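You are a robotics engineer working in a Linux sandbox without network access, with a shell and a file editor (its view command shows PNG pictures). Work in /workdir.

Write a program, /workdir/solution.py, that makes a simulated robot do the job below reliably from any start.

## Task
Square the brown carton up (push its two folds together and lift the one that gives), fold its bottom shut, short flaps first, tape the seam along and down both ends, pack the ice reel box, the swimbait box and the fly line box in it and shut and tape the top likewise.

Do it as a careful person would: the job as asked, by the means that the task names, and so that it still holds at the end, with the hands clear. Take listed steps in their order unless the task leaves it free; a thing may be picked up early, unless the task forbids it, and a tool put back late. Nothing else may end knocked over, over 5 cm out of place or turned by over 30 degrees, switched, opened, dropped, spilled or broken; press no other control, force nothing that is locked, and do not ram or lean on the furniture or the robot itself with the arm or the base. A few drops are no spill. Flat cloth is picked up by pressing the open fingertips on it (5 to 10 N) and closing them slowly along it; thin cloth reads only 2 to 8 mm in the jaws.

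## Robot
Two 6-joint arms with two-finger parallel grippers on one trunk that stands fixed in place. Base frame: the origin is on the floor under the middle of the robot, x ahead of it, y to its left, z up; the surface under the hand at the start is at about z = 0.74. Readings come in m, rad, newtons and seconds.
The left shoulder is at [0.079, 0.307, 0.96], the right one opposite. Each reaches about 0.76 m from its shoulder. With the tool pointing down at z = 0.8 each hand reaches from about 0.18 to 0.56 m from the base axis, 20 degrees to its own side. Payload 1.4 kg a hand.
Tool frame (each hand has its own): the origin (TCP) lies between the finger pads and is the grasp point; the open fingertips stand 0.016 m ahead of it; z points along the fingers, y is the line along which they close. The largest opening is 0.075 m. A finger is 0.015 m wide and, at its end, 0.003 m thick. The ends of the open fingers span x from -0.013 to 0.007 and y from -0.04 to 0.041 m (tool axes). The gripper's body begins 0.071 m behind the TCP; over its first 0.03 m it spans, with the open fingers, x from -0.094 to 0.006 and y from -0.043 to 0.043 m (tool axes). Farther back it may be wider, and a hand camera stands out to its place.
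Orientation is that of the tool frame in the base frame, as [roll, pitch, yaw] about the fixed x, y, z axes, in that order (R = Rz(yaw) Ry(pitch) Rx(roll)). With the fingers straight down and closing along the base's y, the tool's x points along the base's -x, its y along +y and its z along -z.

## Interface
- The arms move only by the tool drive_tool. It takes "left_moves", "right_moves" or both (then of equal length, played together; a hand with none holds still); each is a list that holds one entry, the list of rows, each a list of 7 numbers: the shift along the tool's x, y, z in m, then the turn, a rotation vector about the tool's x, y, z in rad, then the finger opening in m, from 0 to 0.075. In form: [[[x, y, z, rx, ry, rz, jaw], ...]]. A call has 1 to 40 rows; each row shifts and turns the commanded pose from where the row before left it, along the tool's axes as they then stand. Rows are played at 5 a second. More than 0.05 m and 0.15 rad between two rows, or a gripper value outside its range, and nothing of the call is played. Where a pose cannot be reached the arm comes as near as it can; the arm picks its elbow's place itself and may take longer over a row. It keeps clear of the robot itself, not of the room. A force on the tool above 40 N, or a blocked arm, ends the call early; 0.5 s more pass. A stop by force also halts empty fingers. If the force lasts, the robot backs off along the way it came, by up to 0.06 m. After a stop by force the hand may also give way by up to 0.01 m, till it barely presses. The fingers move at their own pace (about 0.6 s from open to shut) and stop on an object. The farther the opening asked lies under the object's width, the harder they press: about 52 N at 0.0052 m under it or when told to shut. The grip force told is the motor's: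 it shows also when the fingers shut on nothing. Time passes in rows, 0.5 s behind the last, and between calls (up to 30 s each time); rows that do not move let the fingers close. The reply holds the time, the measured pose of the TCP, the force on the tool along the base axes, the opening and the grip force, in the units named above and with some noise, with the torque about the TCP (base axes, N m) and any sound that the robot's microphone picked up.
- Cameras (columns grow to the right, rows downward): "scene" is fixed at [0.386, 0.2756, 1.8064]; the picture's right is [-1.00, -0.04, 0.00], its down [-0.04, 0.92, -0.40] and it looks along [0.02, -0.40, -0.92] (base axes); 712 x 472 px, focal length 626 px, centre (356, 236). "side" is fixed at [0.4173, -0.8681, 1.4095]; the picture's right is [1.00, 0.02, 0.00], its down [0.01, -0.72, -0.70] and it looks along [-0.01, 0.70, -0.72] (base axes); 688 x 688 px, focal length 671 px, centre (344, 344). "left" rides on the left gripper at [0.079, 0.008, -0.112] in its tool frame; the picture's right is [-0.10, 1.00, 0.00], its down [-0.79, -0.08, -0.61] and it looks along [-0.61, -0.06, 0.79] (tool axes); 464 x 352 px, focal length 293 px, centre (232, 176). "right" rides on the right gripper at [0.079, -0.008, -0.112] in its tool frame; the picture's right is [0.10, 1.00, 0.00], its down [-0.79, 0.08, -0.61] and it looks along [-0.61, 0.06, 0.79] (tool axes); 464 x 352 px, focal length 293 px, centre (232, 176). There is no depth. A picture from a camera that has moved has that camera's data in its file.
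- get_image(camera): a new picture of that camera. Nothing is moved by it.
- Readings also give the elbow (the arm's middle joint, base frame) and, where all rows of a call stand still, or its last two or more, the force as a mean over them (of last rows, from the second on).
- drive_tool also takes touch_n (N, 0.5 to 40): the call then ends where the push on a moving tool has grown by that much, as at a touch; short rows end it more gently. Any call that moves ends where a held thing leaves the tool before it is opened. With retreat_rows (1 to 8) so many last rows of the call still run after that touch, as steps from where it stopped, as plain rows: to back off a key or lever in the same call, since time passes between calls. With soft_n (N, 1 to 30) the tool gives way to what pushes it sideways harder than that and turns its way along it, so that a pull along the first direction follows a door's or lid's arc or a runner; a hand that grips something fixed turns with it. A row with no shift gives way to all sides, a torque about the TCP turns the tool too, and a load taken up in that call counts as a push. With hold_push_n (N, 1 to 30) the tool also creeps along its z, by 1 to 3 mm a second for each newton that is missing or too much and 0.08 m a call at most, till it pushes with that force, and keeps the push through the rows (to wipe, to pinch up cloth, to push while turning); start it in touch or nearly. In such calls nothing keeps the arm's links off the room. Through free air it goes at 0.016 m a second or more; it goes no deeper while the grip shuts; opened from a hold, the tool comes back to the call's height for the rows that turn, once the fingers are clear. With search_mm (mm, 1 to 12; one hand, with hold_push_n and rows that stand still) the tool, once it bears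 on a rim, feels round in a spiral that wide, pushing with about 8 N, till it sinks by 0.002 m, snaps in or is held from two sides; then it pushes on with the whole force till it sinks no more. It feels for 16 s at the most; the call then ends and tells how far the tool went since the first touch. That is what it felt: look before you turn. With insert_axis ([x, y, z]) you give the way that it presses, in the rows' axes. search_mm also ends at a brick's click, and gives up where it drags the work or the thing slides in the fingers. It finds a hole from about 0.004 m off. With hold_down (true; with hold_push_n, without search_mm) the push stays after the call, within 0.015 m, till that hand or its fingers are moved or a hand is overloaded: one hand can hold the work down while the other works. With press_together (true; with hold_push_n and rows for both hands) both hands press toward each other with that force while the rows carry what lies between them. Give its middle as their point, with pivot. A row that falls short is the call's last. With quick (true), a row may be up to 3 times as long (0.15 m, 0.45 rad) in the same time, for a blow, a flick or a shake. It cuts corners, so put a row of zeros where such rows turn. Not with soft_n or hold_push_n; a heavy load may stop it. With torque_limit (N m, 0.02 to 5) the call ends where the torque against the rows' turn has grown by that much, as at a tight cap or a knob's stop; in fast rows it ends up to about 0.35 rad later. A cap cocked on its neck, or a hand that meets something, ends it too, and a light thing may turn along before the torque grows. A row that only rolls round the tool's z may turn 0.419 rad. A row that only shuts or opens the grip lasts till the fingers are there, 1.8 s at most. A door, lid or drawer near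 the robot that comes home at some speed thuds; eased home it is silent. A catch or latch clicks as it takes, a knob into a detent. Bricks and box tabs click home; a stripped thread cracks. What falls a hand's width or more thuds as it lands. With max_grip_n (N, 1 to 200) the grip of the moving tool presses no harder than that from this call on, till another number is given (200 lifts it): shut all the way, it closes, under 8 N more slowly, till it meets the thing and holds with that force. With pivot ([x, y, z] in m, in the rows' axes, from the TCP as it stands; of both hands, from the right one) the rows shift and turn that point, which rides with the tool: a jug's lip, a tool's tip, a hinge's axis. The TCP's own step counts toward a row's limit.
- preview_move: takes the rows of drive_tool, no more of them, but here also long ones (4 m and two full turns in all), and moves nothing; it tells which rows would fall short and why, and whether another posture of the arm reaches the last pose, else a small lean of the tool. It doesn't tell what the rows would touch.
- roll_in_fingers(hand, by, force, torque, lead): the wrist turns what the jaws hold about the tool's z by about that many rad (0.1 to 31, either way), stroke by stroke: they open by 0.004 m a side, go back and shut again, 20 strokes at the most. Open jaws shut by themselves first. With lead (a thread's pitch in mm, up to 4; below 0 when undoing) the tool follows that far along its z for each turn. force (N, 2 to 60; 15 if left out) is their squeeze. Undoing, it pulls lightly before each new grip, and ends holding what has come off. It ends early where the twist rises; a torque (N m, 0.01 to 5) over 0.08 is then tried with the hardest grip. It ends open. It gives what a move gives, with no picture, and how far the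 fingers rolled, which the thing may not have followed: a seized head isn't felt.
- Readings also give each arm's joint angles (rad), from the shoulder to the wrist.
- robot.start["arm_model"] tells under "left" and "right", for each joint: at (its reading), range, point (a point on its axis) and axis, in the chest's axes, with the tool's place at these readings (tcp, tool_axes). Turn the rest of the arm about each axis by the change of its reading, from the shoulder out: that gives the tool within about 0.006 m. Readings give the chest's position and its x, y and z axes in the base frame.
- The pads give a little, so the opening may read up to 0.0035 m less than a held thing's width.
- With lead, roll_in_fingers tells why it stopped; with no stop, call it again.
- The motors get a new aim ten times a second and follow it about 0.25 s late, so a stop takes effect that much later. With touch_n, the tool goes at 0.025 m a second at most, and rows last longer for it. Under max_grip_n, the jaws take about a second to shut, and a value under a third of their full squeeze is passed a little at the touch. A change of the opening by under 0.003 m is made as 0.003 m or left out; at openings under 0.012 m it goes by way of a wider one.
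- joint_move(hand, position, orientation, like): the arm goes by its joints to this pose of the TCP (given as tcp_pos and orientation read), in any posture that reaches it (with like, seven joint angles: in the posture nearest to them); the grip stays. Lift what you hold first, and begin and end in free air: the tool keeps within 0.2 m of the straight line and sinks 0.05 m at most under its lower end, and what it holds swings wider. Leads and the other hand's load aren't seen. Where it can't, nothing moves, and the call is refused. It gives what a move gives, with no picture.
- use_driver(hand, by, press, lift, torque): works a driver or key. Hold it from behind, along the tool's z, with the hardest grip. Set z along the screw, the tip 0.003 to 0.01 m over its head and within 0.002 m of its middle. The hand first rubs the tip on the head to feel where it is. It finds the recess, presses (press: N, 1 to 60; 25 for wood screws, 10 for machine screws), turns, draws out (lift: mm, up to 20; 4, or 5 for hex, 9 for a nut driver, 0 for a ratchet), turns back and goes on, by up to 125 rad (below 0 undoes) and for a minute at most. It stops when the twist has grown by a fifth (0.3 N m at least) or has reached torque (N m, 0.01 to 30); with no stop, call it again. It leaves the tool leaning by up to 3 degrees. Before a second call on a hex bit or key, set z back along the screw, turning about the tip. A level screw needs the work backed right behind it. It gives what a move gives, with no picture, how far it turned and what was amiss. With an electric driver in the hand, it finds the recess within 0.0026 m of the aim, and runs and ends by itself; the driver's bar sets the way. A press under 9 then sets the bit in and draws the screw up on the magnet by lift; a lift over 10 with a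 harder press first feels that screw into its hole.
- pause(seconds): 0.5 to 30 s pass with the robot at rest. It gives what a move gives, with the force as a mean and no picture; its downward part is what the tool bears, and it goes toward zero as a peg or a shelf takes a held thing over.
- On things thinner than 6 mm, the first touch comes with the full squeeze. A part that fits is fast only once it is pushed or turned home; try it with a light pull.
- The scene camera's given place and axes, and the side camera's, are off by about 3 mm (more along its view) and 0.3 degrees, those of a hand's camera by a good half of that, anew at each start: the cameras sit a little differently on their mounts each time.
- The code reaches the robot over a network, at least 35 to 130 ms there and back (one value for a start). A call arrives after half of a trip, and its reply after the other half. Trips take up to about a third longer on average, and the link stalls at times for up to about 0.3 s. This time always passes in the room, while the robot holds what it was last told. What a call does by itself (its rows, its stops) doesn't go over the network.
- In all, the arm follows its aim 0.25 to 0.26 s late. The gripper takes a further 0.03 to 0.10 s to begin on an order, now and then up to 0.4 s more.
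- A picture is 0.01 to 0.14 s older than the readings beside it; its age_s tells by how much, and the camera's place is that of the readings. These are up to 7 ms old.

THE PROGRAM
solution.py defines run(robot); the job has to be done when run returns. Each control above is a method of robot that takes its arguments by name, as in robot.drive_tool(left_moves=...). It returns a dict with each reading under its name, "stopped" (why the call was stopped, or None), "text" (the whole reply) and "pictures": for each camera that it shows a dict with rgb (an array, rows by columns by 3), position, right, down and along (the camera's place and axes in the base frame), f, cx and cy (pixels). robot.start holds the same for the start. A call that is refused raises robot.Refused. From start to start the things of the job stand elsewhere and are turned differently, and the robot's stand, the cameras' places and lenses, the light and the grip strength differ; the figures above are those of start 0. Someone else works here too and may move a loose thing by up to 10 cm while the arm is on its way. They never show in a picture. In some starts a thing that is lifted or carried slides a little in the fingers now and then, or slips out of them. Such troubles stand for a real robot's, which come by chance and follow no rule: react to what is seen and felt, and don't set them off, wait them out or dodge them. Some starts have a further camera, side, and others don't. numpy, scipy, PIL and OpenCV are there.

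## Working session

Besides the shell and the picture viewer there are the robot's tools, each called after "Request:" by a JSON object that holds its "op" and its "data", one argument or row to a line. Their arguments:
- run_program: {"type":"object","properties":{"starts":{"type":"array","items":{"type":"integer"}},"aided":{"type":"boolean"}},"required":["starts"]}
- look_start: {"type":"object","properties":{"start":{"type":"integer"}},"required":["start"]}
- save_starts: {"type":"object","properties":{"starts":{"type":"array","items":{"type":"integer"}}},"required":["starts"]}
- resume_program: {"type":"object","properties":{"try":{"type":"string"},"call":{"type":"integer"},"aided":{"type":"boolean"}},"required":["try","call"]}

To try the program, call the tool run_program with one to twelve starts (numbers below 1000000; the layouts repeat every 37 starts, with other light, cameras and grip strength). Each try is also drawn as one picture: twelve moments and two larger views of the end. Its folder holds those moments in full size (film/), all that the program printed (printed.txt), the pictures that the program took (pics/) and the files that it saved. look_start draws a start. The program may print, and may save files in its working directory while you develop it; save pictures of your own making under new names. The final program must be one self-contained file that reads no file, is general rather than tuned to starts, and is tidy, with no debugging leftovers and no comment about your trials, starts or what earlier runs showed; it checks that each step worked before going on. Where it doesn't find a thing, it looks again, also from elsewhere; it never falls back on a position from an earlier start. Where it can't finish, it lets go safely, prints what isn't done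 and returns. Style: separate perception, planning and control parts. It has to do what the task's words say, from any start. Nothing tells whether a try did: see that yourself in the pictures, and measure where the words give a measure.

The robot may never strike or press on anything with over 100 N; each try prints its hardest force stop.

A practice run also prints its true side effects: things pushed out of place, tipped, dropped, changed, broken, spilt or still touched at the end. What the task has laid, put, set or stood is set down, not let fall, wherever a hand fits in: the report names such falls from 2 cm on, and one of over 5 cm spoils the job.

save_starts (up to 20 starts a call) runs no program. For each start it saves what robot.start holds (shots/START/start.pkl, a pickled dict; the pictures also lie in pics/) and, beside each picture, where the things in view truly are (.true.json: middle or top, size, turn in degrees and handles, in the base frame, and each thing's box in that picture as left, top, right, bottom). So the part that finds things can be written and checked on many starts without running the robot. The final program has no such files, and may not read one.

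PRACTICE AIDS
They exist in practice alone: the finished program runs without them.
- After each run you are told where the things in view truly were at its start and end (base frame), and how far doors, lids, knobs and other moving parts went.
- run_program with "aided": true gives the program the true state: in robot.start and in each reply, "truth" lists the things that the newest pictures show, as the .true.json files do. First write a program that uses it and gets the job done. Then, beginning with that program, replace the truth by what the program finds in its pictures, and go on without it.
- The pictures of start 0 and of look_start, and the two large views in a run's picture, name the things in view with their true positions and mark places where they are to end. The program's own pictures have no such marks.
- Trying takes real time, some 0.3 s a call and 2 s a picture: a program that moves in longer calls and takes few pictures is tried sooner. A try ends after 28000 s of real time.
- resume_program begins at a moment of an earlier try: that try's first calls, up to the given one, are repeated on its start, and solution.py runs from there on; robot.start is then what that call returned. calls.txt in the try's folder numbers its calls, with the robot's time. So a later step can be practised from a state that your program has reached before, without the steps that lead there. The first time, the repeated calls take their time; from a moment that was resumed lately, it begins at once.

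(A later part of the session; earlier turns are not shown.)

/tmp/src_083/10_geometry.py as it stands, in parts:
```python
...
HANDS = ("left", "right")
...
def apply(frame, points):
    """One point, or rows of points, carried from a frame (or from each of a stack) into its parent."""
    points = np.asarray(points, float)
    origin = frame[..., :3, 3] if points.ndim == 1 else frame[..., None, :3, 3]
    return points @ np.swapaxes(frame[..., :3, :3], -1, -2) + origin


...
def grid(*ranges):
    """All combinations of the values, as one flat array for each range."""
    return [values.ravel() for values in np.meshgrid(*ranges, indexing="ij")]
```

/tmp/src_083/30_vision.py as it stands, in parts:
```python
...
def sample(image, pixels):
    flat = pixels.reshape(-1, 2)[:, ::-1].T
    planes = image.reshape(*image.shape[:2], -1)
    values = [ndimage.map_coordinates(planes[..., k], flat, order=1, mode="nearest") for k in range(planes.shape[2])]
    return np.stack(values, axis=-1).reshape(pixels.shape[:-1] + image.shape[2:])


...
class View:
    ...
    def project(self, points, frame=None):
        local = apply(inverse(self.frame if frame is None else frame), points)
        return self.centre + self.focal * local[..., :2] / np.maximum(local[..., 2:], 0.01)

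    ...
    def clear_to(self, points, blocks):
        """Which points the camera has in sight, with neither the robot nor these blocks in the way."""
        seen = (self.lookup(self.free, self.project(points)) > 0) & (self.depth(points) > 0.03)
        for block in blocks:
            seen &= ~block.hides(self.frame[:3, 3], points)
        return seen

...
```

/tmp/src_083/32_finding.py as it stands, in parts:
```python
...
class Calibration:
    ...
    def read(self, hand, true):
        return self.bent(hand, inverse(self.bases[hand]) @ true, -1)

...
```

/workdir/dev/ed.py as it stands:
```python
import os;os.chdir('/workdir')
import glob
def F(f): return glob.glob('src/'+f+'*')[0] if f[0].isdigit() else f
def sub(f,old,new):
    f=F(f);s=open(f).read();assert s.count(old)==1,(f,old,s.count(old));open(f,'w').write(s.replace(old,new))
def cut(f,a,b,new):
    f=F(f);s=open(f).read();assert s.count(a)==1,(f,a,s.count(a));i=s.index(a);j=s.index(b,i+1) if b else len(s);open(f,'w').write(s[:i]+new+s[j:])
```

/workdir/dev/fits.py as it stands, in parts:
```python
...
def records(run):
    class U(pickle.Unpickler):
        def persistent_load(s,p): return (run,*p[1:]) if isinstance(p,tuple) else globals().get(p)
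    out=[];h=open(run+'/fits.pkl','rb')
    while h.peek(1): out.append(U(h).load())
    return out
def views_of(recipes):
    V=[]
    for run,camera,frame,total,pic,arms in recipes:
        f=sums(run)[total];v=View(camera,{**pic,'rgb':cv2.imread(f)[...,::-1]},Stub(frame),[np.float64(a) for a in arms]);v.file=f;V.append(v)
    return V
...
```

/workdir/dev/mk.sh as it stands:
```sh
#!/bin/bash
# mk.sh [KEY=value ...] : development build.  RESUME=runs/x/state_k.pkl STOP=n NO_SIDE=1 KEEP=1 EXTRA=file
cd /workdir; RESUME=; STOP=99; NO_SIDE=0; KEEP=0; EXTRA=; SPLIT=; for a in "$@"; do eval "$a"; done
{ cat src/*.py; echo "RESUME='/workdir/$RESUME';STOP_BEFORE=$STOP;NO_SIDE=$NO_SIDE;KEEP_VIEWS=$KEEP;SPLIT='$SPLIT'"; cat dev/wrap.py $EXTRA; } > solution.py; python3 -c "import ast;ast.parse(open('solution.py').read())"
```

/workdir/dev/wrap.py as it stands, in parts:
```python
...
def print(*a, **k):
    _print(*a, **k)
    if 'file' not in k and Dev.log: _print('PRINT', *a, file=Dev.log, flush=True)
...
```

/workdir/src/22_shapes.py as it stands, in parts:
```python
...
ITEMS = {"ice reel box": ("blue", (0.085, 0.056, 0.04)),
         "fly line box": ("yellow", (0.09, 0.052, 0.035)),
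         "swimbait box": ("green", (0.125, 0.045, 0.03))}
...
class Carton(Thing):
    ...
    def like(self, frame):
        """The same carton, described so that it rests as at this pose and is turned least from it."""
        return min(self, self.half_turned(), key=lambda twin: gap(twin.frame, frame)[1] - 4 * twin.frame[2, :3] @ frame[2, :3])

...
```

```bash
cd /workdir; awk -F'[[ ]' '$2>=411' runs/086_start34/log.txt | cut -c1-330; cat src/45_plan_carry.py
```

```text
PRINT state 083_start34/state_8.pkl 0.0
[411 734s]    fit brown carton 402 452 0.89
[411 734s]    fit brown carton 402 452 0.89
[411 734s]    fit brown carton 68 407 0.17
[411 734s] LOC brown carton (0.381,-0.018,0.818,-77) ['le', 'ri', 'sc', 'si'] err[-2.2  1.   0.1] +0.4d lean2.3 up[-0. -0.  0.  1.]  w87 b 90 90 90 90 t -0 -0 1 1 @0.384,-0.022,0.895 y103 t180
[412 738s] approach:2651>travel | l[0.424 0.13  0.937] e[0. 2. 2.] 0.8d F[-1. -0. -0.] g75 
[413 741s] approach:2651>travel | r[ 0.467 -0.144  0.931] e[ 1. -1. -1.] 0.5d F[-2.  1. -0.] g75 
[417 741s]    fit brown carton 437 482 0.91
[417 741s] LOC brown carton (0.381,-0.018,0.818,-77) ['sc', 'si', 'le', 'ri'] err[-2.3  0.4  0.1] +0.3d lean2.5 up[-0. -0.  0.  1.]  w87 b 90 90 90 90 t -0 -0 1 1 @0.384,-0.022,0.895 y103 t180
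[419 752s] squeeze_carry:2831 | l[0.329 0.123 0.939] e[ 18. -10.  35.] 10.8d F[-3.  0. 14.] g74 f1:rw+3 f1:rtf-1 | r[ 0.349 -0.138  0.887] e[ 2.  0. -1.] 0.3d F[0. 0. 0.] g75 w87 b 90 90 90 90 t 1 1 -1 1 @0.322,0.026,0.898 y95 t129
[421 752s]    fit brown carton 6 162 0.04
[421 752s]    fit brown carton 4 154 0.03
[421 752s]    find brown carton 6 97 0.06 2
[421 752s]    find brown carton 16 126 0.13 2
[422 757s] inspect:2502>travel | l[0.341 0.197 0.845] e[34.  2. 24.] 13.3d F[ 2.  4. 13.] g75 f1:ftf-4 f1:rw+3 
[423 758s] inspect:2502>travel | l[0.337 0.197 0.839] e[29.  2. 19.] 11.0d F[-2. 10. 27.] g75 f0:ftf-5 
[425 760s] inspect:2502>travel | r[ 0.33  -0.177  0.815] e[ 1. -4. -2.] 0.3d F[-1.  0.  1.] g75 
[426 761s] inspect:2502>travel | r[ 0.327 -0.172  0.817] e[-1.  2.  0.] 0.6d F[-0. -1. -1.] g75 
[429 761s]    fit brown carton 34 344 0.10
[429 761s]    fit brown carton 34 344 0.10
[429 761s]    fit brown carton 91 433 0.21
[429 761s]    find brown carton 173 296 0.58 4
[429 761s]    find brown carton 173 296 0.58 4
[429 761s]    find brown carton 144 330 0.44 4
[429 761s] LOC brown carton (0.406,0.078,0.792,-119) ['le', 'ri', 'sc', 'si'] err[3.2 0.5 0.3] -2.2d lean2.2 up[ 1. -0.  1.  2.]  w87 b 90 90? 90 90 t 1 -1 -1 1 @0.334,0.112,0.792 y63 t90
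[430 767s] pause (0.5,) w87 b 90 90? 90 90 t 1 -1 -1 1 @0.334,0.112,0.792 y63 t90
PRINT end call 430 t=767 real=151 w87 b 90 90? 90 90 t 1 -1 -1 1 @0.334,0.112,0.792 y63 t90
# ----------------------------------------------------------------------------------------------
# Planning: moving and turning the squared carton
# ----------------------------------------------------------------------------------------------

def carry_way(thing, goal, lift):
    """Poses from where a thing is to a goal, a little over the table all the way. It rolls about a level axis."""
    shares, tipping = np.linspace(0, 1, 9), cross(goal[2, :3], thing.frame[2, :3])
    roll = unit(tipping + 1e-9) * np.arccos(np.clip(goal[2, :3] @ thing.frame[2, :3], -1, 1))
    way = between(thing.frame, goal @ pose(axes=rot(-roll)), shares) @ pose(axes=rot(shares[:, None] * roll))
    return shifted(thing.resting(way), lift * Z)


def way_room(scene, carton, ways):
    """How far the carton stays from other things and from the robot's body, on one way or on each of several."""
    points = apply(ways, at(carton, pose()).hull().rim(0, 0.04))
    return clearance(with_radii(points, np.zeros(points.shape[-2])), scene.blocks(CARTON) + TRUNK).min(axis=0)


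def sliding_ways(hand, carton, grips, goal):
    """For each grip, the carton's way along the table."""
    return np.repeat(carry_way(carton, goal, 0.002)[:, None], len(grips), axis=1)


def swinging_ways(hand, carton, grips, goal, lift=0.04):
    """For each grip, a way through the air on which the arm's joints turn evenly."""
    ends = [arm_posture(hand, shifted(frame, lift * Z) @ grips)[0] for frame in (carton.frame, goal)]
    ways = arm_forward(hand, np.linspace(*ends, 17))[0] @ inverse(grips)
    return shifted(carton.resting(ways), lift * Z)


def plan_pinch(scene, goals, ways_to=sliding_ways):
    """The worth, the hand, its grip on an upper flap, where it comes from, and the carton's way to one of the goals.

    The first goals are preferred.
    """
    carton, plans = scene.carton, []
    all_grips, all_hovers, fits = pinches(carton)
    hull, leeway = at(carton, pose()).hull(), max(0.01 - way_room(scene, carton, carton.frame[None]), 0)
    for hand in HANDS:
        first = pinch_worths(scene, hand, carton.frame @ all_grips, carton.frame @ all_hovers, fits)
        good = np.argsort(-first)[:min(np.sum(first > LEAST), 400)]
        for rank, goal in enumerate(goals if len(good) else ()):
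            ends = pinch_worths(scene, hand, goal @ all_grips[good], goal @ all_hovers[good], first[good])
            order = np.argsort(-ends)[:40]
            grips, hovers = all_grips[good[order]], all_hovers[good[order]]
            ways = ways_to(hand, carton, grips, goal)
            links = arm_balls(hand, ways @ grips, 0)[..., LINKS, :]
            from_links = (hull.distance(apply(inverse(ways), links[..., :3])) - links[..., 3]).min(axis=(0, 2))
            room = np.minimum(way_room(scene, carton, ways[::2]) + leeway, from_links - 0.004)
            score = worth(hand, ways[::2] @ grips, 0.01, scene.blocks(CARTON) + [TABLE_BLOCK],
                          score=np.minimum(ends[order], PER_METRE * room))
            k = score.argmax()
            plans.append((score[k] - 0.002 * rank, hand, grips[k], hovers[k], np.concatenate([ways[:, k], goal[None]])))
    return plans[best(vec(0, *[plan[0] for plan in plans]), "move the carton") - 1]


class Pads:
    """Candidate poses that set a pad of the open hand on a wall, so near its edge that the other finger is beyond it.

    The carton hangs between two pads as from a stiff hinge. They take it by the corner that stays uppermost
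    in a roll, and turn with it only till it would tip by itself.
    """

    SHARES = np.clip(np.arange(-1, 10) / 8, 0, 1)

    def __init__(self, scene, hand, side, up):
        carton = scene.carton
        round_about, tilt, finger = grid(np.arange(0, 360, 10) * DEG, np.arange(25, 51, 5) * DEG, vec(-1, 1))
        inward = swung(cross(Z, side), Z, round_about)
        along, closing = swung(inward, -side, tilt), finger[:, None] * swung(-side, -inward, tilt)
        spot = side * OUTSIDE / 2 + np.clip(np.round(carton.frame[2, :3] + up), 0.021 - OUTSIDE / 2, (0, 0.0575, 0.068))
        slips = np.interp(self.SHARES, (0, 0.1, 0.65, 1), (0, 0.1, 0.1, 0.45)) * SHUT
        self.hand, self.side, self.blocks = hand, side, scene.blocks(CARTON) + [TABLE_BLOCK]
        self.points = PAD_EDGE * np.where(finger[:, None] > 0, 1, (1, -1, 1))
        grips = placed(self.points, tool_axes(along, cross(closing, along)), spot)
        grips = [turned(grips, slip * cross(carton.frame[2, :3], up), spot) for slip in slips]
        self.grips = carton.seats[int(side[0] < 0)] @ np.array(grips)
        self.besides = shifted(self.grips[[0, -1]], 0.012 * side)
        self.hovers = self.besides @ pose(-0.03 * Z)
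        fits = clearance(moved_balls(self.besides, both_fingers(OPEN)), carton.solids).min(axis=0) > 0.007
        self.score = worth(hand, [carton.frame @ self.hovers[0]], OPEN, self.blocks + [carton.hull()], score=AMPLE * fits)

    def tools(self, way):
        """The candidates' poses as they come to the wall, carry the carton along a way and leave."""
        coming, leaving = ([way[end] @ poses[end] for poses in (self.hovers, self.besides, self.grips)] for end in (0, -1))
        return np.array([*coming, *way[:, None] @ self.grips, *leaving[::-1]])

    def worths(self, way):
        tools = [*(way[:, None] @ shifted(self.grips, -0.012 * self.side))[1::2], way[-1] @ self.hovers[1]]
        return worth(self.hand, tools, OPEN, self.blocks, score=self.score)

    def stroke(self, way, index):
        forces = np.pad(-SQUEEZE * way[:, :3, :3] @ self.side, ((3, 3), (0, 0)))
        return Stroke(self.hand, self.tools(way)[:, index], forces, self.points[index])


def plan_squeeze(scene, goals):
    """The worth, the strokes and the goal of a move of the carton between both hands, which hold its end walls."""
    carton = scene.carton
    pair = {hand: Pads(scene, hand, X * SIDE[hand] * np.sign(carton.frame[1, 0]), goals[0][2, :3]) for hand in HANDS}

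    def carry(rank):
        way = np.concatenate([carton.frame[None], carry_way(carton, goals[rank], 0.008), goals[rank][None]])
        room = PER_METRE * way_room(scene, carton, way[2:])
        picks, score = best_pair({hand: pads.tools(way)[4:13:4] for hand, pads in pair.items()},
                                 {hand: np.minimum(pads.worths(way), room) for hand, pads in pair.items()},
                                 dict.fromkeys(HANDS, OPEN), "take the carton between them", count=20)
        return score - 0.002 * rank, [pair[hand].stroke(way, picks[hand]) for hand in HANDS], goals[rank]

    return best_plan(carry, range(len(goals)))
```

```bash
cd /workdir; python3 dev/fits.py runs/086_start34 373 fly 400; cp v/a.jpg v/b.jpg; ls runs/086_start34/pics | grep png | tail -22 | tr '\n' ' '; cat dev/mont.py | head -20
```

```text
440_left.png 441_right.png 444_scene.png 445_side.png 446_left.png 447_right.png 450_scene.png 451_side.png 453_left.png 455_right.png 456_scene.png 457_side.png 460_scene.png 461_side.png 462_left.png 463_right.png 466_scene.png 467_side.png 470_left.png 473_right.png 474_scene.png 475_side.png #!/usr/bin/env python3
"""mont.py out.jpg cols width files..."""
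import sys
from PIL import Image, ImageDraw
out,cols,w=sys.argv[1],int(sys.argv[2]),int(sys.argv[3]); fs=sys.argv[4:]
ims=[Image.open(f).convert('RGB') for f in fs]
ims=[i.resize((w,int(i.height*w/i.width)),Image.LANCZOS) for i in ims]
rows=[ims[i:i+cols] for i in range(0,len(ims),cols)]
H=[max(i.height for i in r) for r in rows]
im=Image.new('RGB',(w*min(cols,len(ims)),sum(H)));y=0;k=0
for r,h in zip(rows,H):
    for j,i in enumerate(r):
        im.paste(i,(j*w,y)); ImageDraw.Draw(im).text((j*w+3,y+3),fs[k].split('/')[-1],fill=(255,255,0));k+=1
    y+=h
im.save(out,quality=88)
```

```bash
cd /workdir; P=runs/086_start34/pics; python3 dev/mont.py v/c.jpg 3 480 $P/461_side.png $P/466_scene.png $P/467_side.png $P/470_left.png $P/474_scene.png $P/475_side.png
```

```text
(no output)
```

View /workdir/v/c.jpg

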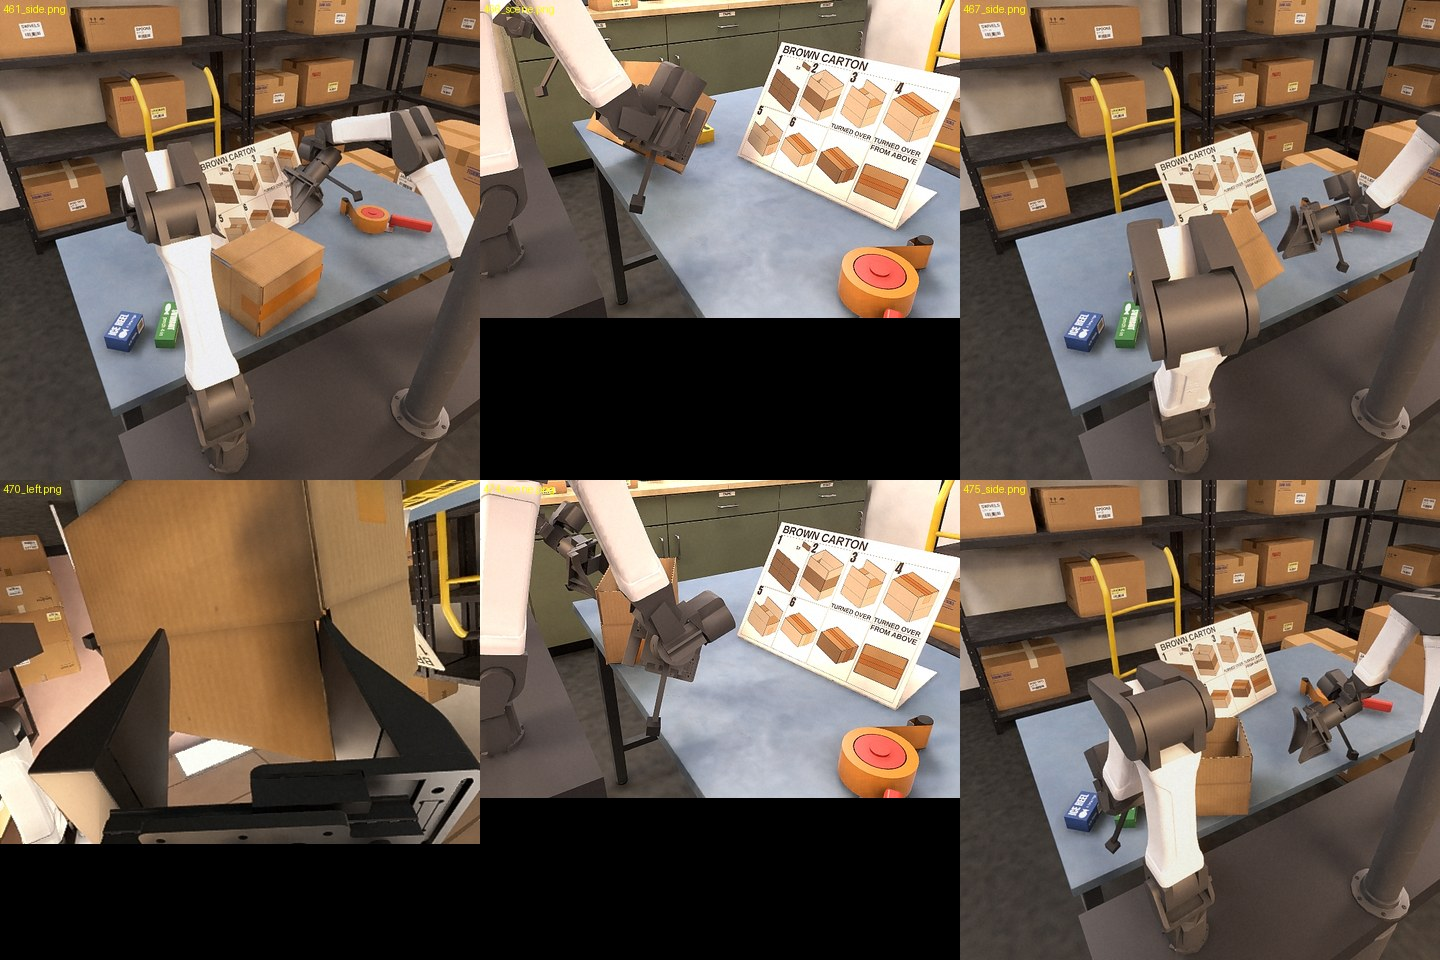

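View /workdir/v/b.jpg

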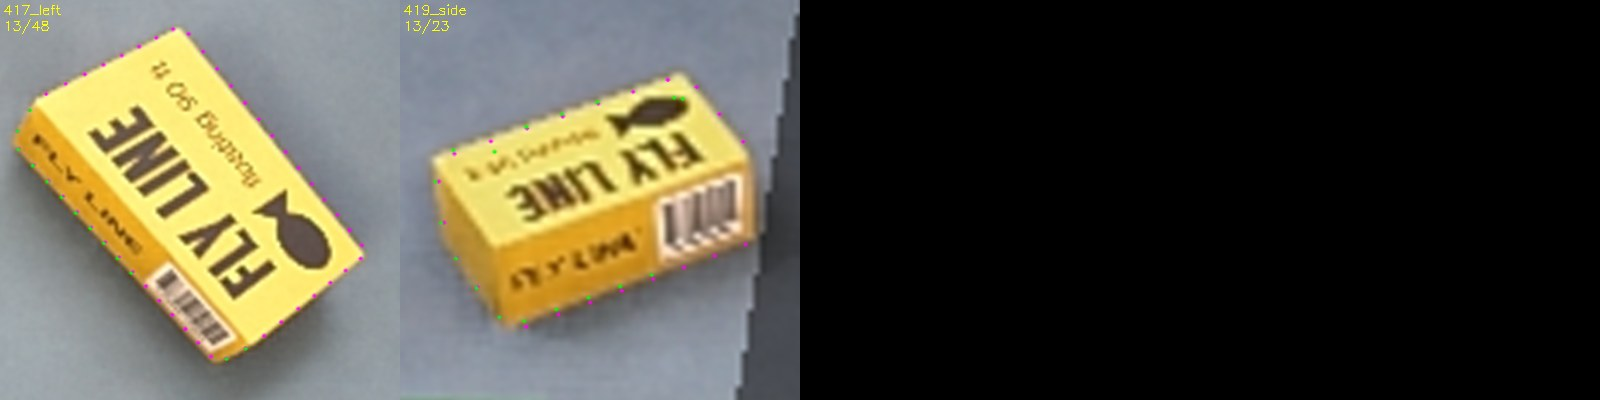

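```bash
cd /workdir; cat src/30_vision.py
```

```text
# ----------------------------------------------------------------------------------------------
# Perception: pictures, colours and outlines
# ----------------------------------------------------------------------------------------------

# A colour is a line of (log red/green, log blue/green) values from pale to deep, with a tolerance,
# and the least and the most brightness beside that of the table.
TABLE_COLOUR, TINT_IN_CARTON = vec(-0.06, 0.045), vec(0.18, -0.25)
COLOURS = {
    "card": ((0.28, -0.40), (0.40, -0.62), 0.12, (0.2, 9)),
    "tape": ((0.47, -0.85), (0.66, -1.50), 0.15, (0.2, 9)),
    "blue": ((-0.15, 0.34), (-0.70, 0.95), 0.15, (0.12, 9)),
    "green": ((-0.36, -0.42), (-1.20, -0.95), 0.24, (0.15, 9)),
    "yellow": ((0.20, -0.90), (0.32, -2.40), 0.19, (0.2, 9)),
    "red": ((0.75, -0.05), (1.80, -0.20), 0.28, (0.2, 9)),
    "paper": ((0.0, -0.02), (0.14, -0.2), 0.09, (1.1, 9)),
    "table": ((-0.05, 0.03), (-0.10, 0.10), 0.06, (0.6, 1.35)),
}
HAND_VIEW_DOUBT, FIXED_VIEW_DOUBT = 0.0018, 0.003
PRINTED = ("blue", "green", "yellow", "paper")
EDGES = [(a, b) for a, b in itertools.combinations(range(8), 2) if np.abs(CORNERS[a] - CORNERS[b]).sum() == 2]


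def sample(image, pixels):
    flat = pixels.reshape(-1, 2)[:, ::-1].T
    planes = image.reshape(*image.shape[:2], -1)
    values = [ndimage.map_coordinates(planes[..., k], flat, order=1, mode="nearest") for k in range(planes.shape[2])]
    return np.stack(values, axis=-1).reshape(pixels.shape[:-1] + image.shape[2:])


def camera_frame(picture):
    return pose(picture["position"], unit(np.array([picture[k] for k in ("right", "down", "along")])).T)


class View:
    """A picture with its camera's pose and a mask of the parts in which the robot is not in the way."""

    def __init__(self, camera, picture, calibration, arms):
        self.camera, self.given = camera, camera_frame(picture)
        self.frame = calibration.camera(camera, self.given)
        self.focal, self.centre = picture["f"], vec(picture["cx"], picture["cy"]) - 0.5
        self.rgb = np.asarray(picture["rgb"], np.float32)
        self.free = np.ones(self.rgb.shape[:2], np.uint8)
        for balls in arms:
            for limb in np.split(balls, LIMB_ENDS):
                self.hide(limb)
        smooth = cv2.GaussianBlur(self.rgb, (0, 0), 0.7) + 3
        self.chroma, self.light = np.log(smooth[..., [0, 2]] / smooth[..., 1:2]), smooth.mean(axis=-1)
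        self.balance()
        self.likeness, self.doubt = {}, HAND_VIEW_DOUBT if camera in HANDS else FIXED_VIEW_DOUBT

    def hide(self, balls, margin=3):
        balls = balls[self.depth(balls[:, :3]) > 0.03]
        if len(balls):
            radii = self.focal * balls[:, 3] / self.depth(balls[:, :3]) + margin
            ring = swung(X[:2], Y[:2], np.arange(12) * np.pi / 6)
            self.fill(self.free, self.project(balls[:, :3])[:, None] + radii[:, None, None] * ring, 0)

    def balance(self):
        """Take out the picture's colour cast and brightness, by the table's colour."""
        x, y = grid(np.arange(0.2, 0.8, 0.015), np.arange(-0.7, 0.5, 0.015))
        pixels = self.project(np.column_stack([x, y, np.full(len(x), TABLE)]))
        pixels = pixels[self.lookup(self.free, pixels) > 0]
        chroma, light = sample(self.chroma, pixels), sample(self.light, pixels)
        table = (np.linalg.norm(chroma - TABLE_COLOUR, axis=-1) < 0.13) & (light > 70) & (light < 200)
        if table.sum() > 40:
            self.chroma -= np.float32(np.median(chroma[table], axis=0) - TABLE_COLOUR)
        self.light /= np.median(light[table]) if table.sum() > 40 else 125

    def like(self, colour):
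        """For each pixel, from 0 to 1, how well it matches the colour. Tape and print count as what they are on."""
        if colour not in self.likeness:
            pale, deep, tolerance, (dark, bright) = map(np.float32, COLOURS[colour])
            share = np.clip(dot(self.chroma - pale, deep - pale) / dot(deep - pale, deep - pale), 0, 1)
            off = self.chroma - pale - share[..., None] * (deep - pale)
            likeness = ((self.light > dark) & (self.light < bright)) / (1 + (dot(off, off) / tolerance ** 2) ** 2)
            if colour == "card":
                likeness = np.maximum(likeness, self.like("tape"))
            if colour in PRINTED:
                likeness = cv2.morphologyEx(likeness, cv2.MORPH_CLOSE, cv2.getStructuringElement(cv2.MORPH_ELLIPSE, (9, 9)))
                likeness[ndimage.binary_fill_holes(likeness > 0.4) & (likeness <= 0.4)] = 0.8
            self.likeness[colour] = likeness
        return self.likeness[colour]

    def project(self, points, frame=None):
        local = apply(inverse(self.frame if frame is None else frame), points)
        return self.centre + self.focal * local[..., :2] / np.maximum(local[..., 2:], 0.01)

    def depth(self, points):
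        return (points - self.frame[:3, 3]) @ self.frame[:3, 2]

    def clear_to(self, points, blocks):
        """Which points the camera has in sight, with neither the robot nor these blocks in the way."""
        seen = (self.lookup(self.free, self.project(points)) > 0) & (self.depth(points) > 0.03)
        for block in blocks:
            seen &= ~block.hides(self.frame[:3, 3], points)
        return seen

    @staticmethod
    def lookup(image, pixels):
        column, row = np.moveaxis(np.rint(pixels).astype(int), -1, 0)
        within = (column >= 0) & (column < image.shape[1]) & (row >= 0) & (row < image.shape[0])
        return image[row * within, column * within] * within

    @staticmethod
    def fill(mask, pixels, value):
        hull = cv2.convexHull(np.int32(8 * np.clip(pixels, -3000, 3000)).reshape(-1, 2))
        cv2.fillConvexPoly(mask, hull, value, shift=3)

    def cover(self, blocks):
        """The pixels that these blocks would cover."""
        mask = np.zeros_like(self.free)
        for block in blocks:
            if self.depth(block.corners()).max() > 0.02:
                self.fill(mask, self.project(block.corners()), 1)
        return mask


class Outline:
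    """Points on the silhouette of some blocks, as one view would show it, with their outward normals."""

    def __init__(self, view, blocks, hiding=(), pitch=6):
        self.view = view
        owners, points, normals = [np.zeros(0, int)], [np.zeros((0, 3))], [np.zeros((0, 2))]
        for index, block in enumerate(blocks):
            facing = CORNERS * block.local(view.frame[:3, 3]) > block.half
            corners = view.project(block.corners())
            for a, b in EDGES:
                length = np.hypot(*(corners[b] - corners[a]))
                count = round(min(length, 600) / pitch)
                if count and facing[a][CORNERS[a] == CORNERS[b]].sum() == 1:
                    normal = (corners[b] - corners[a])[::-1] * (1, -1) / length
                    shares = (np.arange(count)[:, None] + 0.5) / count
                    owners.append(np.full(count, index))
                    points.append((CORNERS[a] + shares * (CORNERS[b] - CORNERS[a])) * block.half)
                    normals.append(np.tile(normal * np.sign(normal @ (corners[a] - corners.mean(axis=0))), (count, 1)))
        self.owners, self.points, self.normals = map(np.concatenate, (owners, points, normals))
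        places = self.places(blocks)
        pixels, covered = view.project(places), view.cover(blocks)
        keep = view.clear_to(places, hiding)
        for out in (-3, 3):
            keep &= view.lookup(view.free, pixels + out * self.normals) > 0
        for out in (2, 4):
            keep &= view.lookup(covered, pixels + out * self.normals) == 0
        self.owners, self.points, self.normals, self.pixels = (
            values[keep] for values in (self.owners, self.points, self.normals, pixels))
        self.scale = view.focal / max(view.depth(blocks[0].frame[:3, 3]), 0.1)
        self.edges, self.weights = self.pixels, np.zeros(len(self.pixels))

    def places(self, blocks):
        frames = np.array([block.frame for block in blocks])[self.owners]
        return dot(frames[:, :3, :3], self.points[:, None]) + frames[:, :3, 3]

    def search(self, colour, within, drift=(0, 0)):
        """Find along each normal where the colour ends, within some distance of the outline as shifted by a drift."""
        self.pixels = self.pixels + np.multiply(drift, self.scale)
        if len(self.pixels):
            reach = int(np.clip(within * self.scale, 3, 40))
            steps = np.arange(-reach - 3, reach + 4)
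            lines = self.pixels[:, None] + steps[:, None] * self.normals[:, None]
            likeness = sample(self.view.like(colour), lines)
            free = ndimage.minimum_filter1d(self.view.lookup(self.view.free, lines), 7, axis=1)
            drops = (free * ndimage.correlate1d(likeness, vec(1, 1, 1, 0, -1, -1, -1) / 3, axis=1))[:, 3:-3]
            best = np.argmax(drops * (1 - 0.3 * (steps[3:-3] / reach) ** 2), axis=1)
            self.weights = np.clip(2 * drops[np.arange(len(best)), best] - 0.5, 0, 1)
            self.edges = self.pixels + self.sharpened(self.sharpened(steps[3:-3][best]))[:, None] * self.normals
        return self

    def sharpened(self, offsets):
        across = offsets[:, None] + np.linspace(-2.5, 2.5, 11)
        rgb = sample(self.view.rgb, self.pixels[:, None] + across[..., None] * self.normals[:, None])
        contrast = unit(rgb[:, :2].mean(axis=1) - rgb[:, -2:].mean(axis=1) + 1e-3)
        contrast -= 0.8 * contrast.mean(axis=1, keepdims=True)
        falls = np.maximum(-np.diff(dot(rgb, contrast[:, None]), axis=1), 1e-3) ** 2
        return dot(falls, across[:, 1:] - 0.25) / falls.sum(axis=1)

    def misses(self, blocks, frame=None):
        """How far the points lie beyond their edges, as a length on the thing."""
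        return dot(self.view.project(self.places(blocks), frame) - self.edges, self.normals) / self.scale


def adjust(misses, weights, values, spread, width, linear=None):
    """Robust Gauss-Newton steps toward small weighted misses, for values that are expected near zero.

    The last values may act on the misses through a matrix instead.
    """
    base = misses(values)
    linear = np.zeros((len(base), 0)) if linear is None else linear
    count = len(values) - linear.shape[1]
    slopes = np.column_stack([(misses(values + 0.01 * step) - base) * 100 for step in np.diag(spread)[:count]]
                             + [linear * spread[count:]])
    base, change = base + linear @ values[count:], np.zeros(len(values))
    for scale in width * vec(3, 2, 1.5, 1, 1, 1):
        trust = weights / (1 + ((base + slopes @ change) / scale) ** 2) ** 2 / width ** 2
        normal = slopes.T @ (slopes * trust[:, None]) + np.eye(len(values))
        change = -np.linalg.solve(normal, slopes.T @ (trust * base) + values / spread)
    return values + change * spread


def agreement(outlines, misses, within=0.002):
    """How many points of the outlines lie on edges in the pictures, and how many there are."""
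    hits = (np.concatenate([line.weights for line in outlines]) > 0.3) & (np.abs(misses) < within)
    return hits.sum(), len(hits)
```

```bash
cd /workdir; cat > /tmp/d.py <<'E'
exec(open('/workdir/dev/fits.py').read().split("if __name__")[0])
# chroma of the fly line box's top face in many views, by the true pose
rows=[]
for run in sorted(glob.glob('runs/08[136]_start*')):
    try: R=records(run)
    except Exception as e: continue
    seen=set();n=0
    for r in R:
        if r[4].name=='fly line box' and r[1]=='refined' and r[6] is not None and abs(r[6].frame[2,2])>.9:
            rec=[x for x in r[3] if x[3] not in seen and (x[1] in HANDS or n<2)];n+=1
            seen|={x[3] for x in rec}
            for v in views_of(rec[:4]):
                p=apply(r[6].frame,np.column_stack(grid(np.linspace(-.04,.04,9),np.linspace(-.022,.022,7),[.0175*np.sign(r[6].frame[2,2])])))
                ok=v.clear_to(p,())
                if ok.mean()<.9: continue
                px=v.project(p);rgb=sample(v.rgb,px);br=rgb.mean(1)>np.percentile(rgb.mean(1),55)
                c=np.median(sample(v.chroma,px)[br],0);l=np.median(sample(v.like('yellow'),px)[br])
                rows.append((l,run[5:],v.camera,c,np.median(rgb[br],0),np.median(sample(v.light,px)[br])))
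rows.sort(key=lambda r:r[0])
print(len(rows))
for r in rows[:28]: print('%.2f'%r[0],*r[1:])
E
timeout 500 python3 /tmp/d.py
```

```text
84
0.00 083_start12 left [-0.056  0.044] [120.269 133.694 138.706] 1.0006605
0.00 083_start34 left [-0.039  0.035] [131.58  128.467 119.331] 0.7975888
0.00 083_start34 left [-0.034  0.033] [149.829 150.167 137.718] 0.8435514
0.03 086_start34 scene [ 0.038 -0.443] [255.    234.273 138.336] 1.2010491
0.05 083_start34 left [ 0.07  -0.482] [253.079 237.712 141.71 ] 1.3549745
0.06 086_start34 scene [ 0.006 -0.533] [253.948 248.937 149.374] 1.204721
0.12 081_start8 scene [ 0.145 -0.56 ] [239.819 212.524 126.492] 1.4301943
0.14 086_start34 left [ 0.06  -0.615] [254.659 239.474 126.914] 1.3383634
0.42 086_start34 left [ 0.081 -0.727] [254.356 235.334 113.002] 1.3764691
0.56 083_start16 side [ 0.065 -0.747] [254.374 239.891 114.517] 1.2664156
0.57 081_start7 scene [ 0.186 -0.648] [234.553 194.335 102.658] 1.2143744
0.63 081_start7 side [ 0.145 -0.682] [211.082 172.852  85.311] 1.2870662
0.78 083_start15 side [ 0.173 -0.729] [229.919 197.645  93.502] 1.3798301
0.81 081_start8 left [ 0.211 -0.781] [215.421 166.915  77.779] 0.9750062
0.83 083_start12 side [ 0.196 -0.762] [226.705 184.117  85.654] 1.3193436
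0.85 081_start7 scene [ 0.156 -0.696] [243.703 211.336 111.027] 1.2307203
0.89 081_start9 side [ 0.21  -0.715] [239.157 216.769 112.19 ] 1.3467671
0.92 081_start10 side [ 0.219 -0.732] [244.826 193.684  90.104] 1.2783828
0.94 083_start34 side [ 0.109 -0.778] [239.466 212.317 104.435] 1.1764588
0.94 081_start9 left [ 0.303 -1.052] [213.159 172.507  61.665] 1.2003781
0.95 083_start12 left [ 0.217 -0.841] [224.461 178.333  74.609] 1.2671175
0.95 081_start8 left [ 0.324 -1.276] [214.974 166.968  45.019] 1.0068809
0.95 083_start17 left [ 0.34  -1.465] [215.795 157.064  35.458] 1.1874702
0.96 083_start17 left [ 0.338 -1.435] [203.193 147.446  34.162] 1.2033666
0.96 083_start34 left [ 0.153 -0.957] [254.485 219.843  84.505] 1.2538068
0.96 083_start28 left [ 0.31  -1.266] [233.787 171.495  47.664] 1.1411147
0.96 083_start11 side [ 0.265 -0.83 ] [223.24  177.6    77.669] 1.3774762
0.97 083_start34 left [ 0.291 -1.095] [189.808 143.711  48.279] 0.7857796
```

```bash
cd /workdir; cat > /tmp/d.py <<'E'
exec(open('/workdir/dev/fits.py').read().split("if __name__")[0])
for name in ('ice reel box','swimbait box'):
  rows=[];colour,size=ITEMS[name];h=np.array(size)/2
  for run in sorted(glob.glob('runs/08[13]_start*')):
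    try: R=records(run)
    except Exception as e: continue
    seen=set();n=0
    for r in R:
        if r[4].name==name and r[1]=='refined' and r[6] is not None and abs(r[6].frame[2,2])>.9 and r[6].frame[2,3]<.77:
            rec=[x for x in r[3] if x[3] not in seen and (x[1] in HANDS or n<2)];n+=1
            seen|={x[3] for x in rec}
            for v in views_of(rec[:3]):
                p=apply(r[6].frame,np.column_stack(grid(np.linspace(-.9,.9,9)*h[0],np.linspace(-.85,.85,7)*h[1],[h[2]*np.sign(r[6].frame[2,2])])))
                ok=v.clear_to(p,r[5][0])
                if ok.mean()<.9: continue
                px=v.project(p);rgb=sample(v.rgb,px);br=rgb.mean(1)<np.percentile(rgb.mean(1),45)
                c=np.median(sample(v.chroma,px)[br],0);l=np.median(sample(v.like(colour),px)[br])
                rows.append((l,run[5:],v.camera,c,np.median(rgb[br],0).round(),np.median(sample(v.light,px)[br]).round(2)))
  rows.sort(key=lambda r:r[0])
  print(name,len(rows))
  for r in rows[:12]: print('%.2f'%r[0],*r[1:])
E
timeout 560 python3 /tmp/d.py
```

```text
ice reel box 68
0.36 083_start17 scene [-0.081  0.175] [ 73.  78. 100.] 0.71
0.50 083_start16 scene [-0.067  0.193] [ 89.  97. 118.] 0.89
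0.67 083_start16 scene [-0.088  0.216] [ 78.  87. 105.] 0.82
0.69 083_start17 scene [-0.097  0.215] [ 87.  94. 116.] 0.82
0.69 083_start34 scene [-0.1    0.188] [115. 130. 174.] 0.91
0.75 083_start12 scene [-0.103  0.222] [ 80.  91. 116.] 0.86
0.78 081_start7 scene [-0.087  0.228] [ 87.  97. 133.] 0.82
0.91 083_start34 scene [-0.118  0.242] [105. 122. 168.] 0.89
0.95 081_start7 side [-0.126  0.274] [ 77.  85. 114.] 0.84
0.95 083_start28 side [-0.077  0.275] [ 90.  97. 130.] 0.87
0.95 083_start17 left [-0.29   0.379] [ 48.  65. 100.] 0.62
0.95 083_start15 side [-0.133  0.269] [ 79.  96. 131.] 0.88
swimbait box 73
0.70 083_start17 left [-0.492 -0.748] [52. 88. 45.] 0.62
0.70 083_start17 left [-0.466 -0.716] [51. 84. 42.] 0.6
0.75 081_start8 scene [-0.234 -0.379] [113. 150. 112.] 0.99
0.79 083_start17 left [-0.407 -0.654] [ 68. 107.  58.] 0.72
0.82 081_start8 scene [-0.254 -0.382] [107. 134. 105.] 0.99
0.85 083_start11 left [-0.468 -0.672] [52. 83. 43.] 0.6
0.85 081_start9 left [-0.414 -0.612] [60. 91. 59.] 0.62
0.85 083_start14 left [-0.488 -0.687] [51. 86. 43.] 0.61
0.87 083_start14 left [-0.493 -0.678] [48. 80. 38.] 0.61
0.87 083_start11 left [-0.454 -0.668] [54. 88. 47.] 0.6
0.91 083_start14 side [-0.421 -0.625] [58. 99. 50.] 0.62
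0.91 083_start17 scene [-0.267 -0.434] [ 91. 119.  73.] 0.8
```

```bash
cd /workdir; cat > /tmp/e.py <<'E'
exec(open('dev/ed.py').read())
sub('30','''    "red": ((0.75''','''    "yellow in glare": ((0.03, -0.46), (0.14, -0.75), 0.11, (1.1, 9)),
    "red": ((0.75''')
sub('30','''PRINTED = ("blue", "green", "yellow", "paper")
''','''PRINTED, ALSO = ("blue", "green", "yellow", "paper"), {"card": "tape", "yellow": "yellow in glare"}
''')
sub('30','''            if colour == "card":
                likeness = np.maximum(likeness, self.like("tape"))
''','''            if colour in ALSO:
                likeness = np.maximum(likeness, self.like(ALSO[colour]))
''')
E
python3 /tmp/e.py; sed -n 80,100p dev/wrap.py | cut -c1-260; grep -n "SQUEEZE" src/*.py | head -3; bash dev/mk.sh STOP=9 SPLIT=squeeze_carry
```

```text
        d = inverse(s.sent[h]) @ read_pose(s.reading, h)
        o += f" | {h[0]}{s.at(h)[:3,3]} e{(1000*(read_pose(s.reading,h)[:3,3]-s.sent[h][:3,3])).round()} {np.linalg.norm(rotvec_of(d))/DEG:.1f}d F{s.force(h).round()} g{1000*s.gap(h):.0f}{contacts(s, h)}"
        if h in s.held and s.held[h][0] in Dev.fresh:
            n, g = s.held[h]; f = s.at(h) @ inverse(g); o += f" held{(1000 * (np.array(Dev.truth[n]['centre']) - f[:3, 3]) @ s.at(h)[:3, :3]).round()}"
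    dlog(o + (roller_note(s) if 'right' in paths else ''), '' if 'travel' in o else state())
patch(Rig, 'follow', after_follow)
_follow = Rig.follow
def f(s, paths, *a, **k):
    who = caller().split(':')[0]; n = len(next(iter(paths.values())))
    if who not in SPLIT.split(',') or n < 4 or 'travel' in caller(): return _follow(s, paths, *a, **k)
    for i in range(0, n, 2):
        r = _follow(s, {h: p[i:i + 2] for h, p in paths.items()}, *a, **k)
        if KEEP_VIEWS:
            c = 'side' if 'side' in s.calibration.cameras else 'scene'
            cv2.imwrite(f'snap_{Dev.calls:04d}.png', np.asarray(s.robot.get_image(camera=c)['pictures'][c]['rgb'], np.uint8)[..., ::-1])
    return r
Rig.follow = f
patch(Rig, 'set_fingers', lambda s, r, h, *a, **k: dlog('fingers', h, f"{1000*s.gap(h):.1f}mm {s.reading[h+'_gripper_force']}N"))
patch(Rig, 'pause', lambda s, r, *a: dlog('pause', a, state()))
patch(Lookout, 'locate', lambda s, r, name, views, *a: dlog('LOC', name, xyy(r.frame), [v.camera[:2] for v in views], error(r)))
patch(Lookout, 'search', lambda s, r, thing, *a: dlog('FOUND', r.name, xyy(r.frame), error(r)))
src/44_plan_flaps.py:7:CREASE_MOMENT, SQUEEZE = 1.9, 5
src/45_plan_carry.py:93:        forces = np.pad(-SQUEEZE * way[:, :3, :3] @ self.side, ((3, 3), (0, 0)))
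```

Request:
{"op": "resume_program", "data": {
  "try": "083_start34",
  "call": 357,
  "aided": true
}}

```text
start 34: the program ran to its end; ended at 790 s after 109 calls; force stops 0; side effects: none; picture: runs/087_start34/film.png
truly, at the start (base frame, m): brown carton middle [0.462, -0.18, 0.742], turned -80.0 degrees; ice reel box middle [0.438, 0.042, 0.76], turned -73.0 degrees; brown carton inside top [0.418, -0.188, 0.818], turned -80.0 degrees; swimbait box middle [0.539, 0.193, 0.755], turned 119.0 degrees; fly line box middle [0.695, 0.133, 0.757], turned 84.0 degrees; brown carton left bottom flap middle [0.372, -0.161, 0.748], turned to 0.0 degrees (shut 90.0, open 0.0); brown carton front bottom flap middle [0.375, -0.196, 0.742], turned to 0.0 degrees (shut 90.0, open 0.0); brown carton left wall middle [0.456, -0.145, 0.748], turned to 2.0 degrees (shut 90.0, open 0.0); brown carton back bottom flap middle [0.402, -0.343, 0.751], turned to 0.0 degrees (shut 90.0, open 0.0); brown carton right bottom flap middle [0.412, -0.377, 0.744], turned to -0.0 degrees (shut 90.0, open 0.0); brown carton back wall middle [0.489, -0.327, 0.751], turned to 178.0 degrees (shut 90.0, open 0.0); brown carton left top flap middle [0.539, -0.13, 0.748], turned to 0.0 degrees (shut 90.0, open 0.0); brown carton front top flap middle [0.549, -0.164, 0.742], turned to 0.0 degrees (shut 90.0, open 0.0); brown carton right wall middle [0.495, -0.362, 0.744], turned to 2.0 degrees (shut 90.0, open 0.0); brown carton back top flap middle [0.576, -0.311, 0.751], turned to 0.0 degrees (shut 90.0, open 0.0); brown carton right top flap middle [0.579, -0.347, 0.744], turned to -0.0 degrees (shut 90.0, open 0.0)
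truly, at the end (base frame, m): brown carton middle [0.345, 0.022, 0.792], turned 88.0 degrees; ice reel box middle [0.47, 0.349, 0.76], turned -43.0 degrees; swimbait box middle [0.444, 0.249, 0.755], turned 149.0 degrees; fly line box middle [0.572, 0.142, 0.757], turned 92.0 degrees; brown carton right wall middle [0.425, 0.134, 0.792], turned to 87.5 degrees (shut 90.0, open 0.0); brown carton left top flap middle [0.418, -0.089, 0.877], turned to 1.4 degrees (shut 90.0, open 0.0); brown carton front top flap middle [0.346, 0.022, 0.881], turned to 1.3 degrees (shut 90.0, open 0.0); brown carton right top flap middle [0.425, 0.133, 0.877], turned to 1.4 degrees (shut 90.0, open 0.0); brown carton right bottom flap middle [0.425, 0.096, 0.746], turned to 89.9 degrees (shut 90.0, open 0.0); brown carton left wall middle [0.418, -0.09, 0.792], turned to 87.5 degrees (shut 90.0, open 0.0); brown carton front bottom flap middle [0.383, 0.02, 0.742], turned to 90.2 degrees (shut 90.0, open 0.0); brown carton back bottom flap middle [0.46, 0.024, 0.742], turned to 90.2 degrees (shut 90.0, open 0.0); brown carton back top flap middle [0.498, 0.023, 0.881], turned to 1.0 degrees (shut 90.0, open 0.0); brown carton back wall middle [0.498, 0.023, 0.792], turned to 92.5 degrees (shut 90.0, open 0.0)
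truly, parts that move: brown carton left bottom flap turns from 90 (shut) to 0 (open) degrees: 0 at the start, 0 to 90 on the way, 89.9 at the end; brown carton front bottom flap turns from 90 (shut) to 0 (open) degrees: 0 at the start, 0 to 90.3 on the way, 90.2 at the end; brown carton left wall turns from 90 (shut) to 0 (open) degrees: 2 at the start, 2 to 87.5 on the way, 87.5 at the end; brown carton back bottom flap turns from 90 (shut) to 0 (open) degrees: 0 at the start, 0 to 90.3 on the way, 90.2 at the end; brown carton right bottom flap turns from 90 (shut) to 0 (open) degrees: -0 at the start, -0 to 90.1 on the way, 89.9 at the end; brown carton back wall turns from 90 (shut) to 0 (open) degrees: 178 at the start, 92.5 to 178 on the way, 92.5 at the end; brown carton left top flap turns from 90 (shut) to 0 (open) degrees: 0 at the start, 0 to 2.3 on the way, 1.4 at the end; brown carton front top flap turns from 90 (shut) to 0 (open) degrees: 0 at the start, 0 to 1.9 on the way, 1.3 at the end
state 083_start34/state_8.pkl 0.0
end call 466 t=790 real=177 w88 b 90? 90 90 90 t 1 1 1 1 @0.345,0.022,0.792 y88 t90
```

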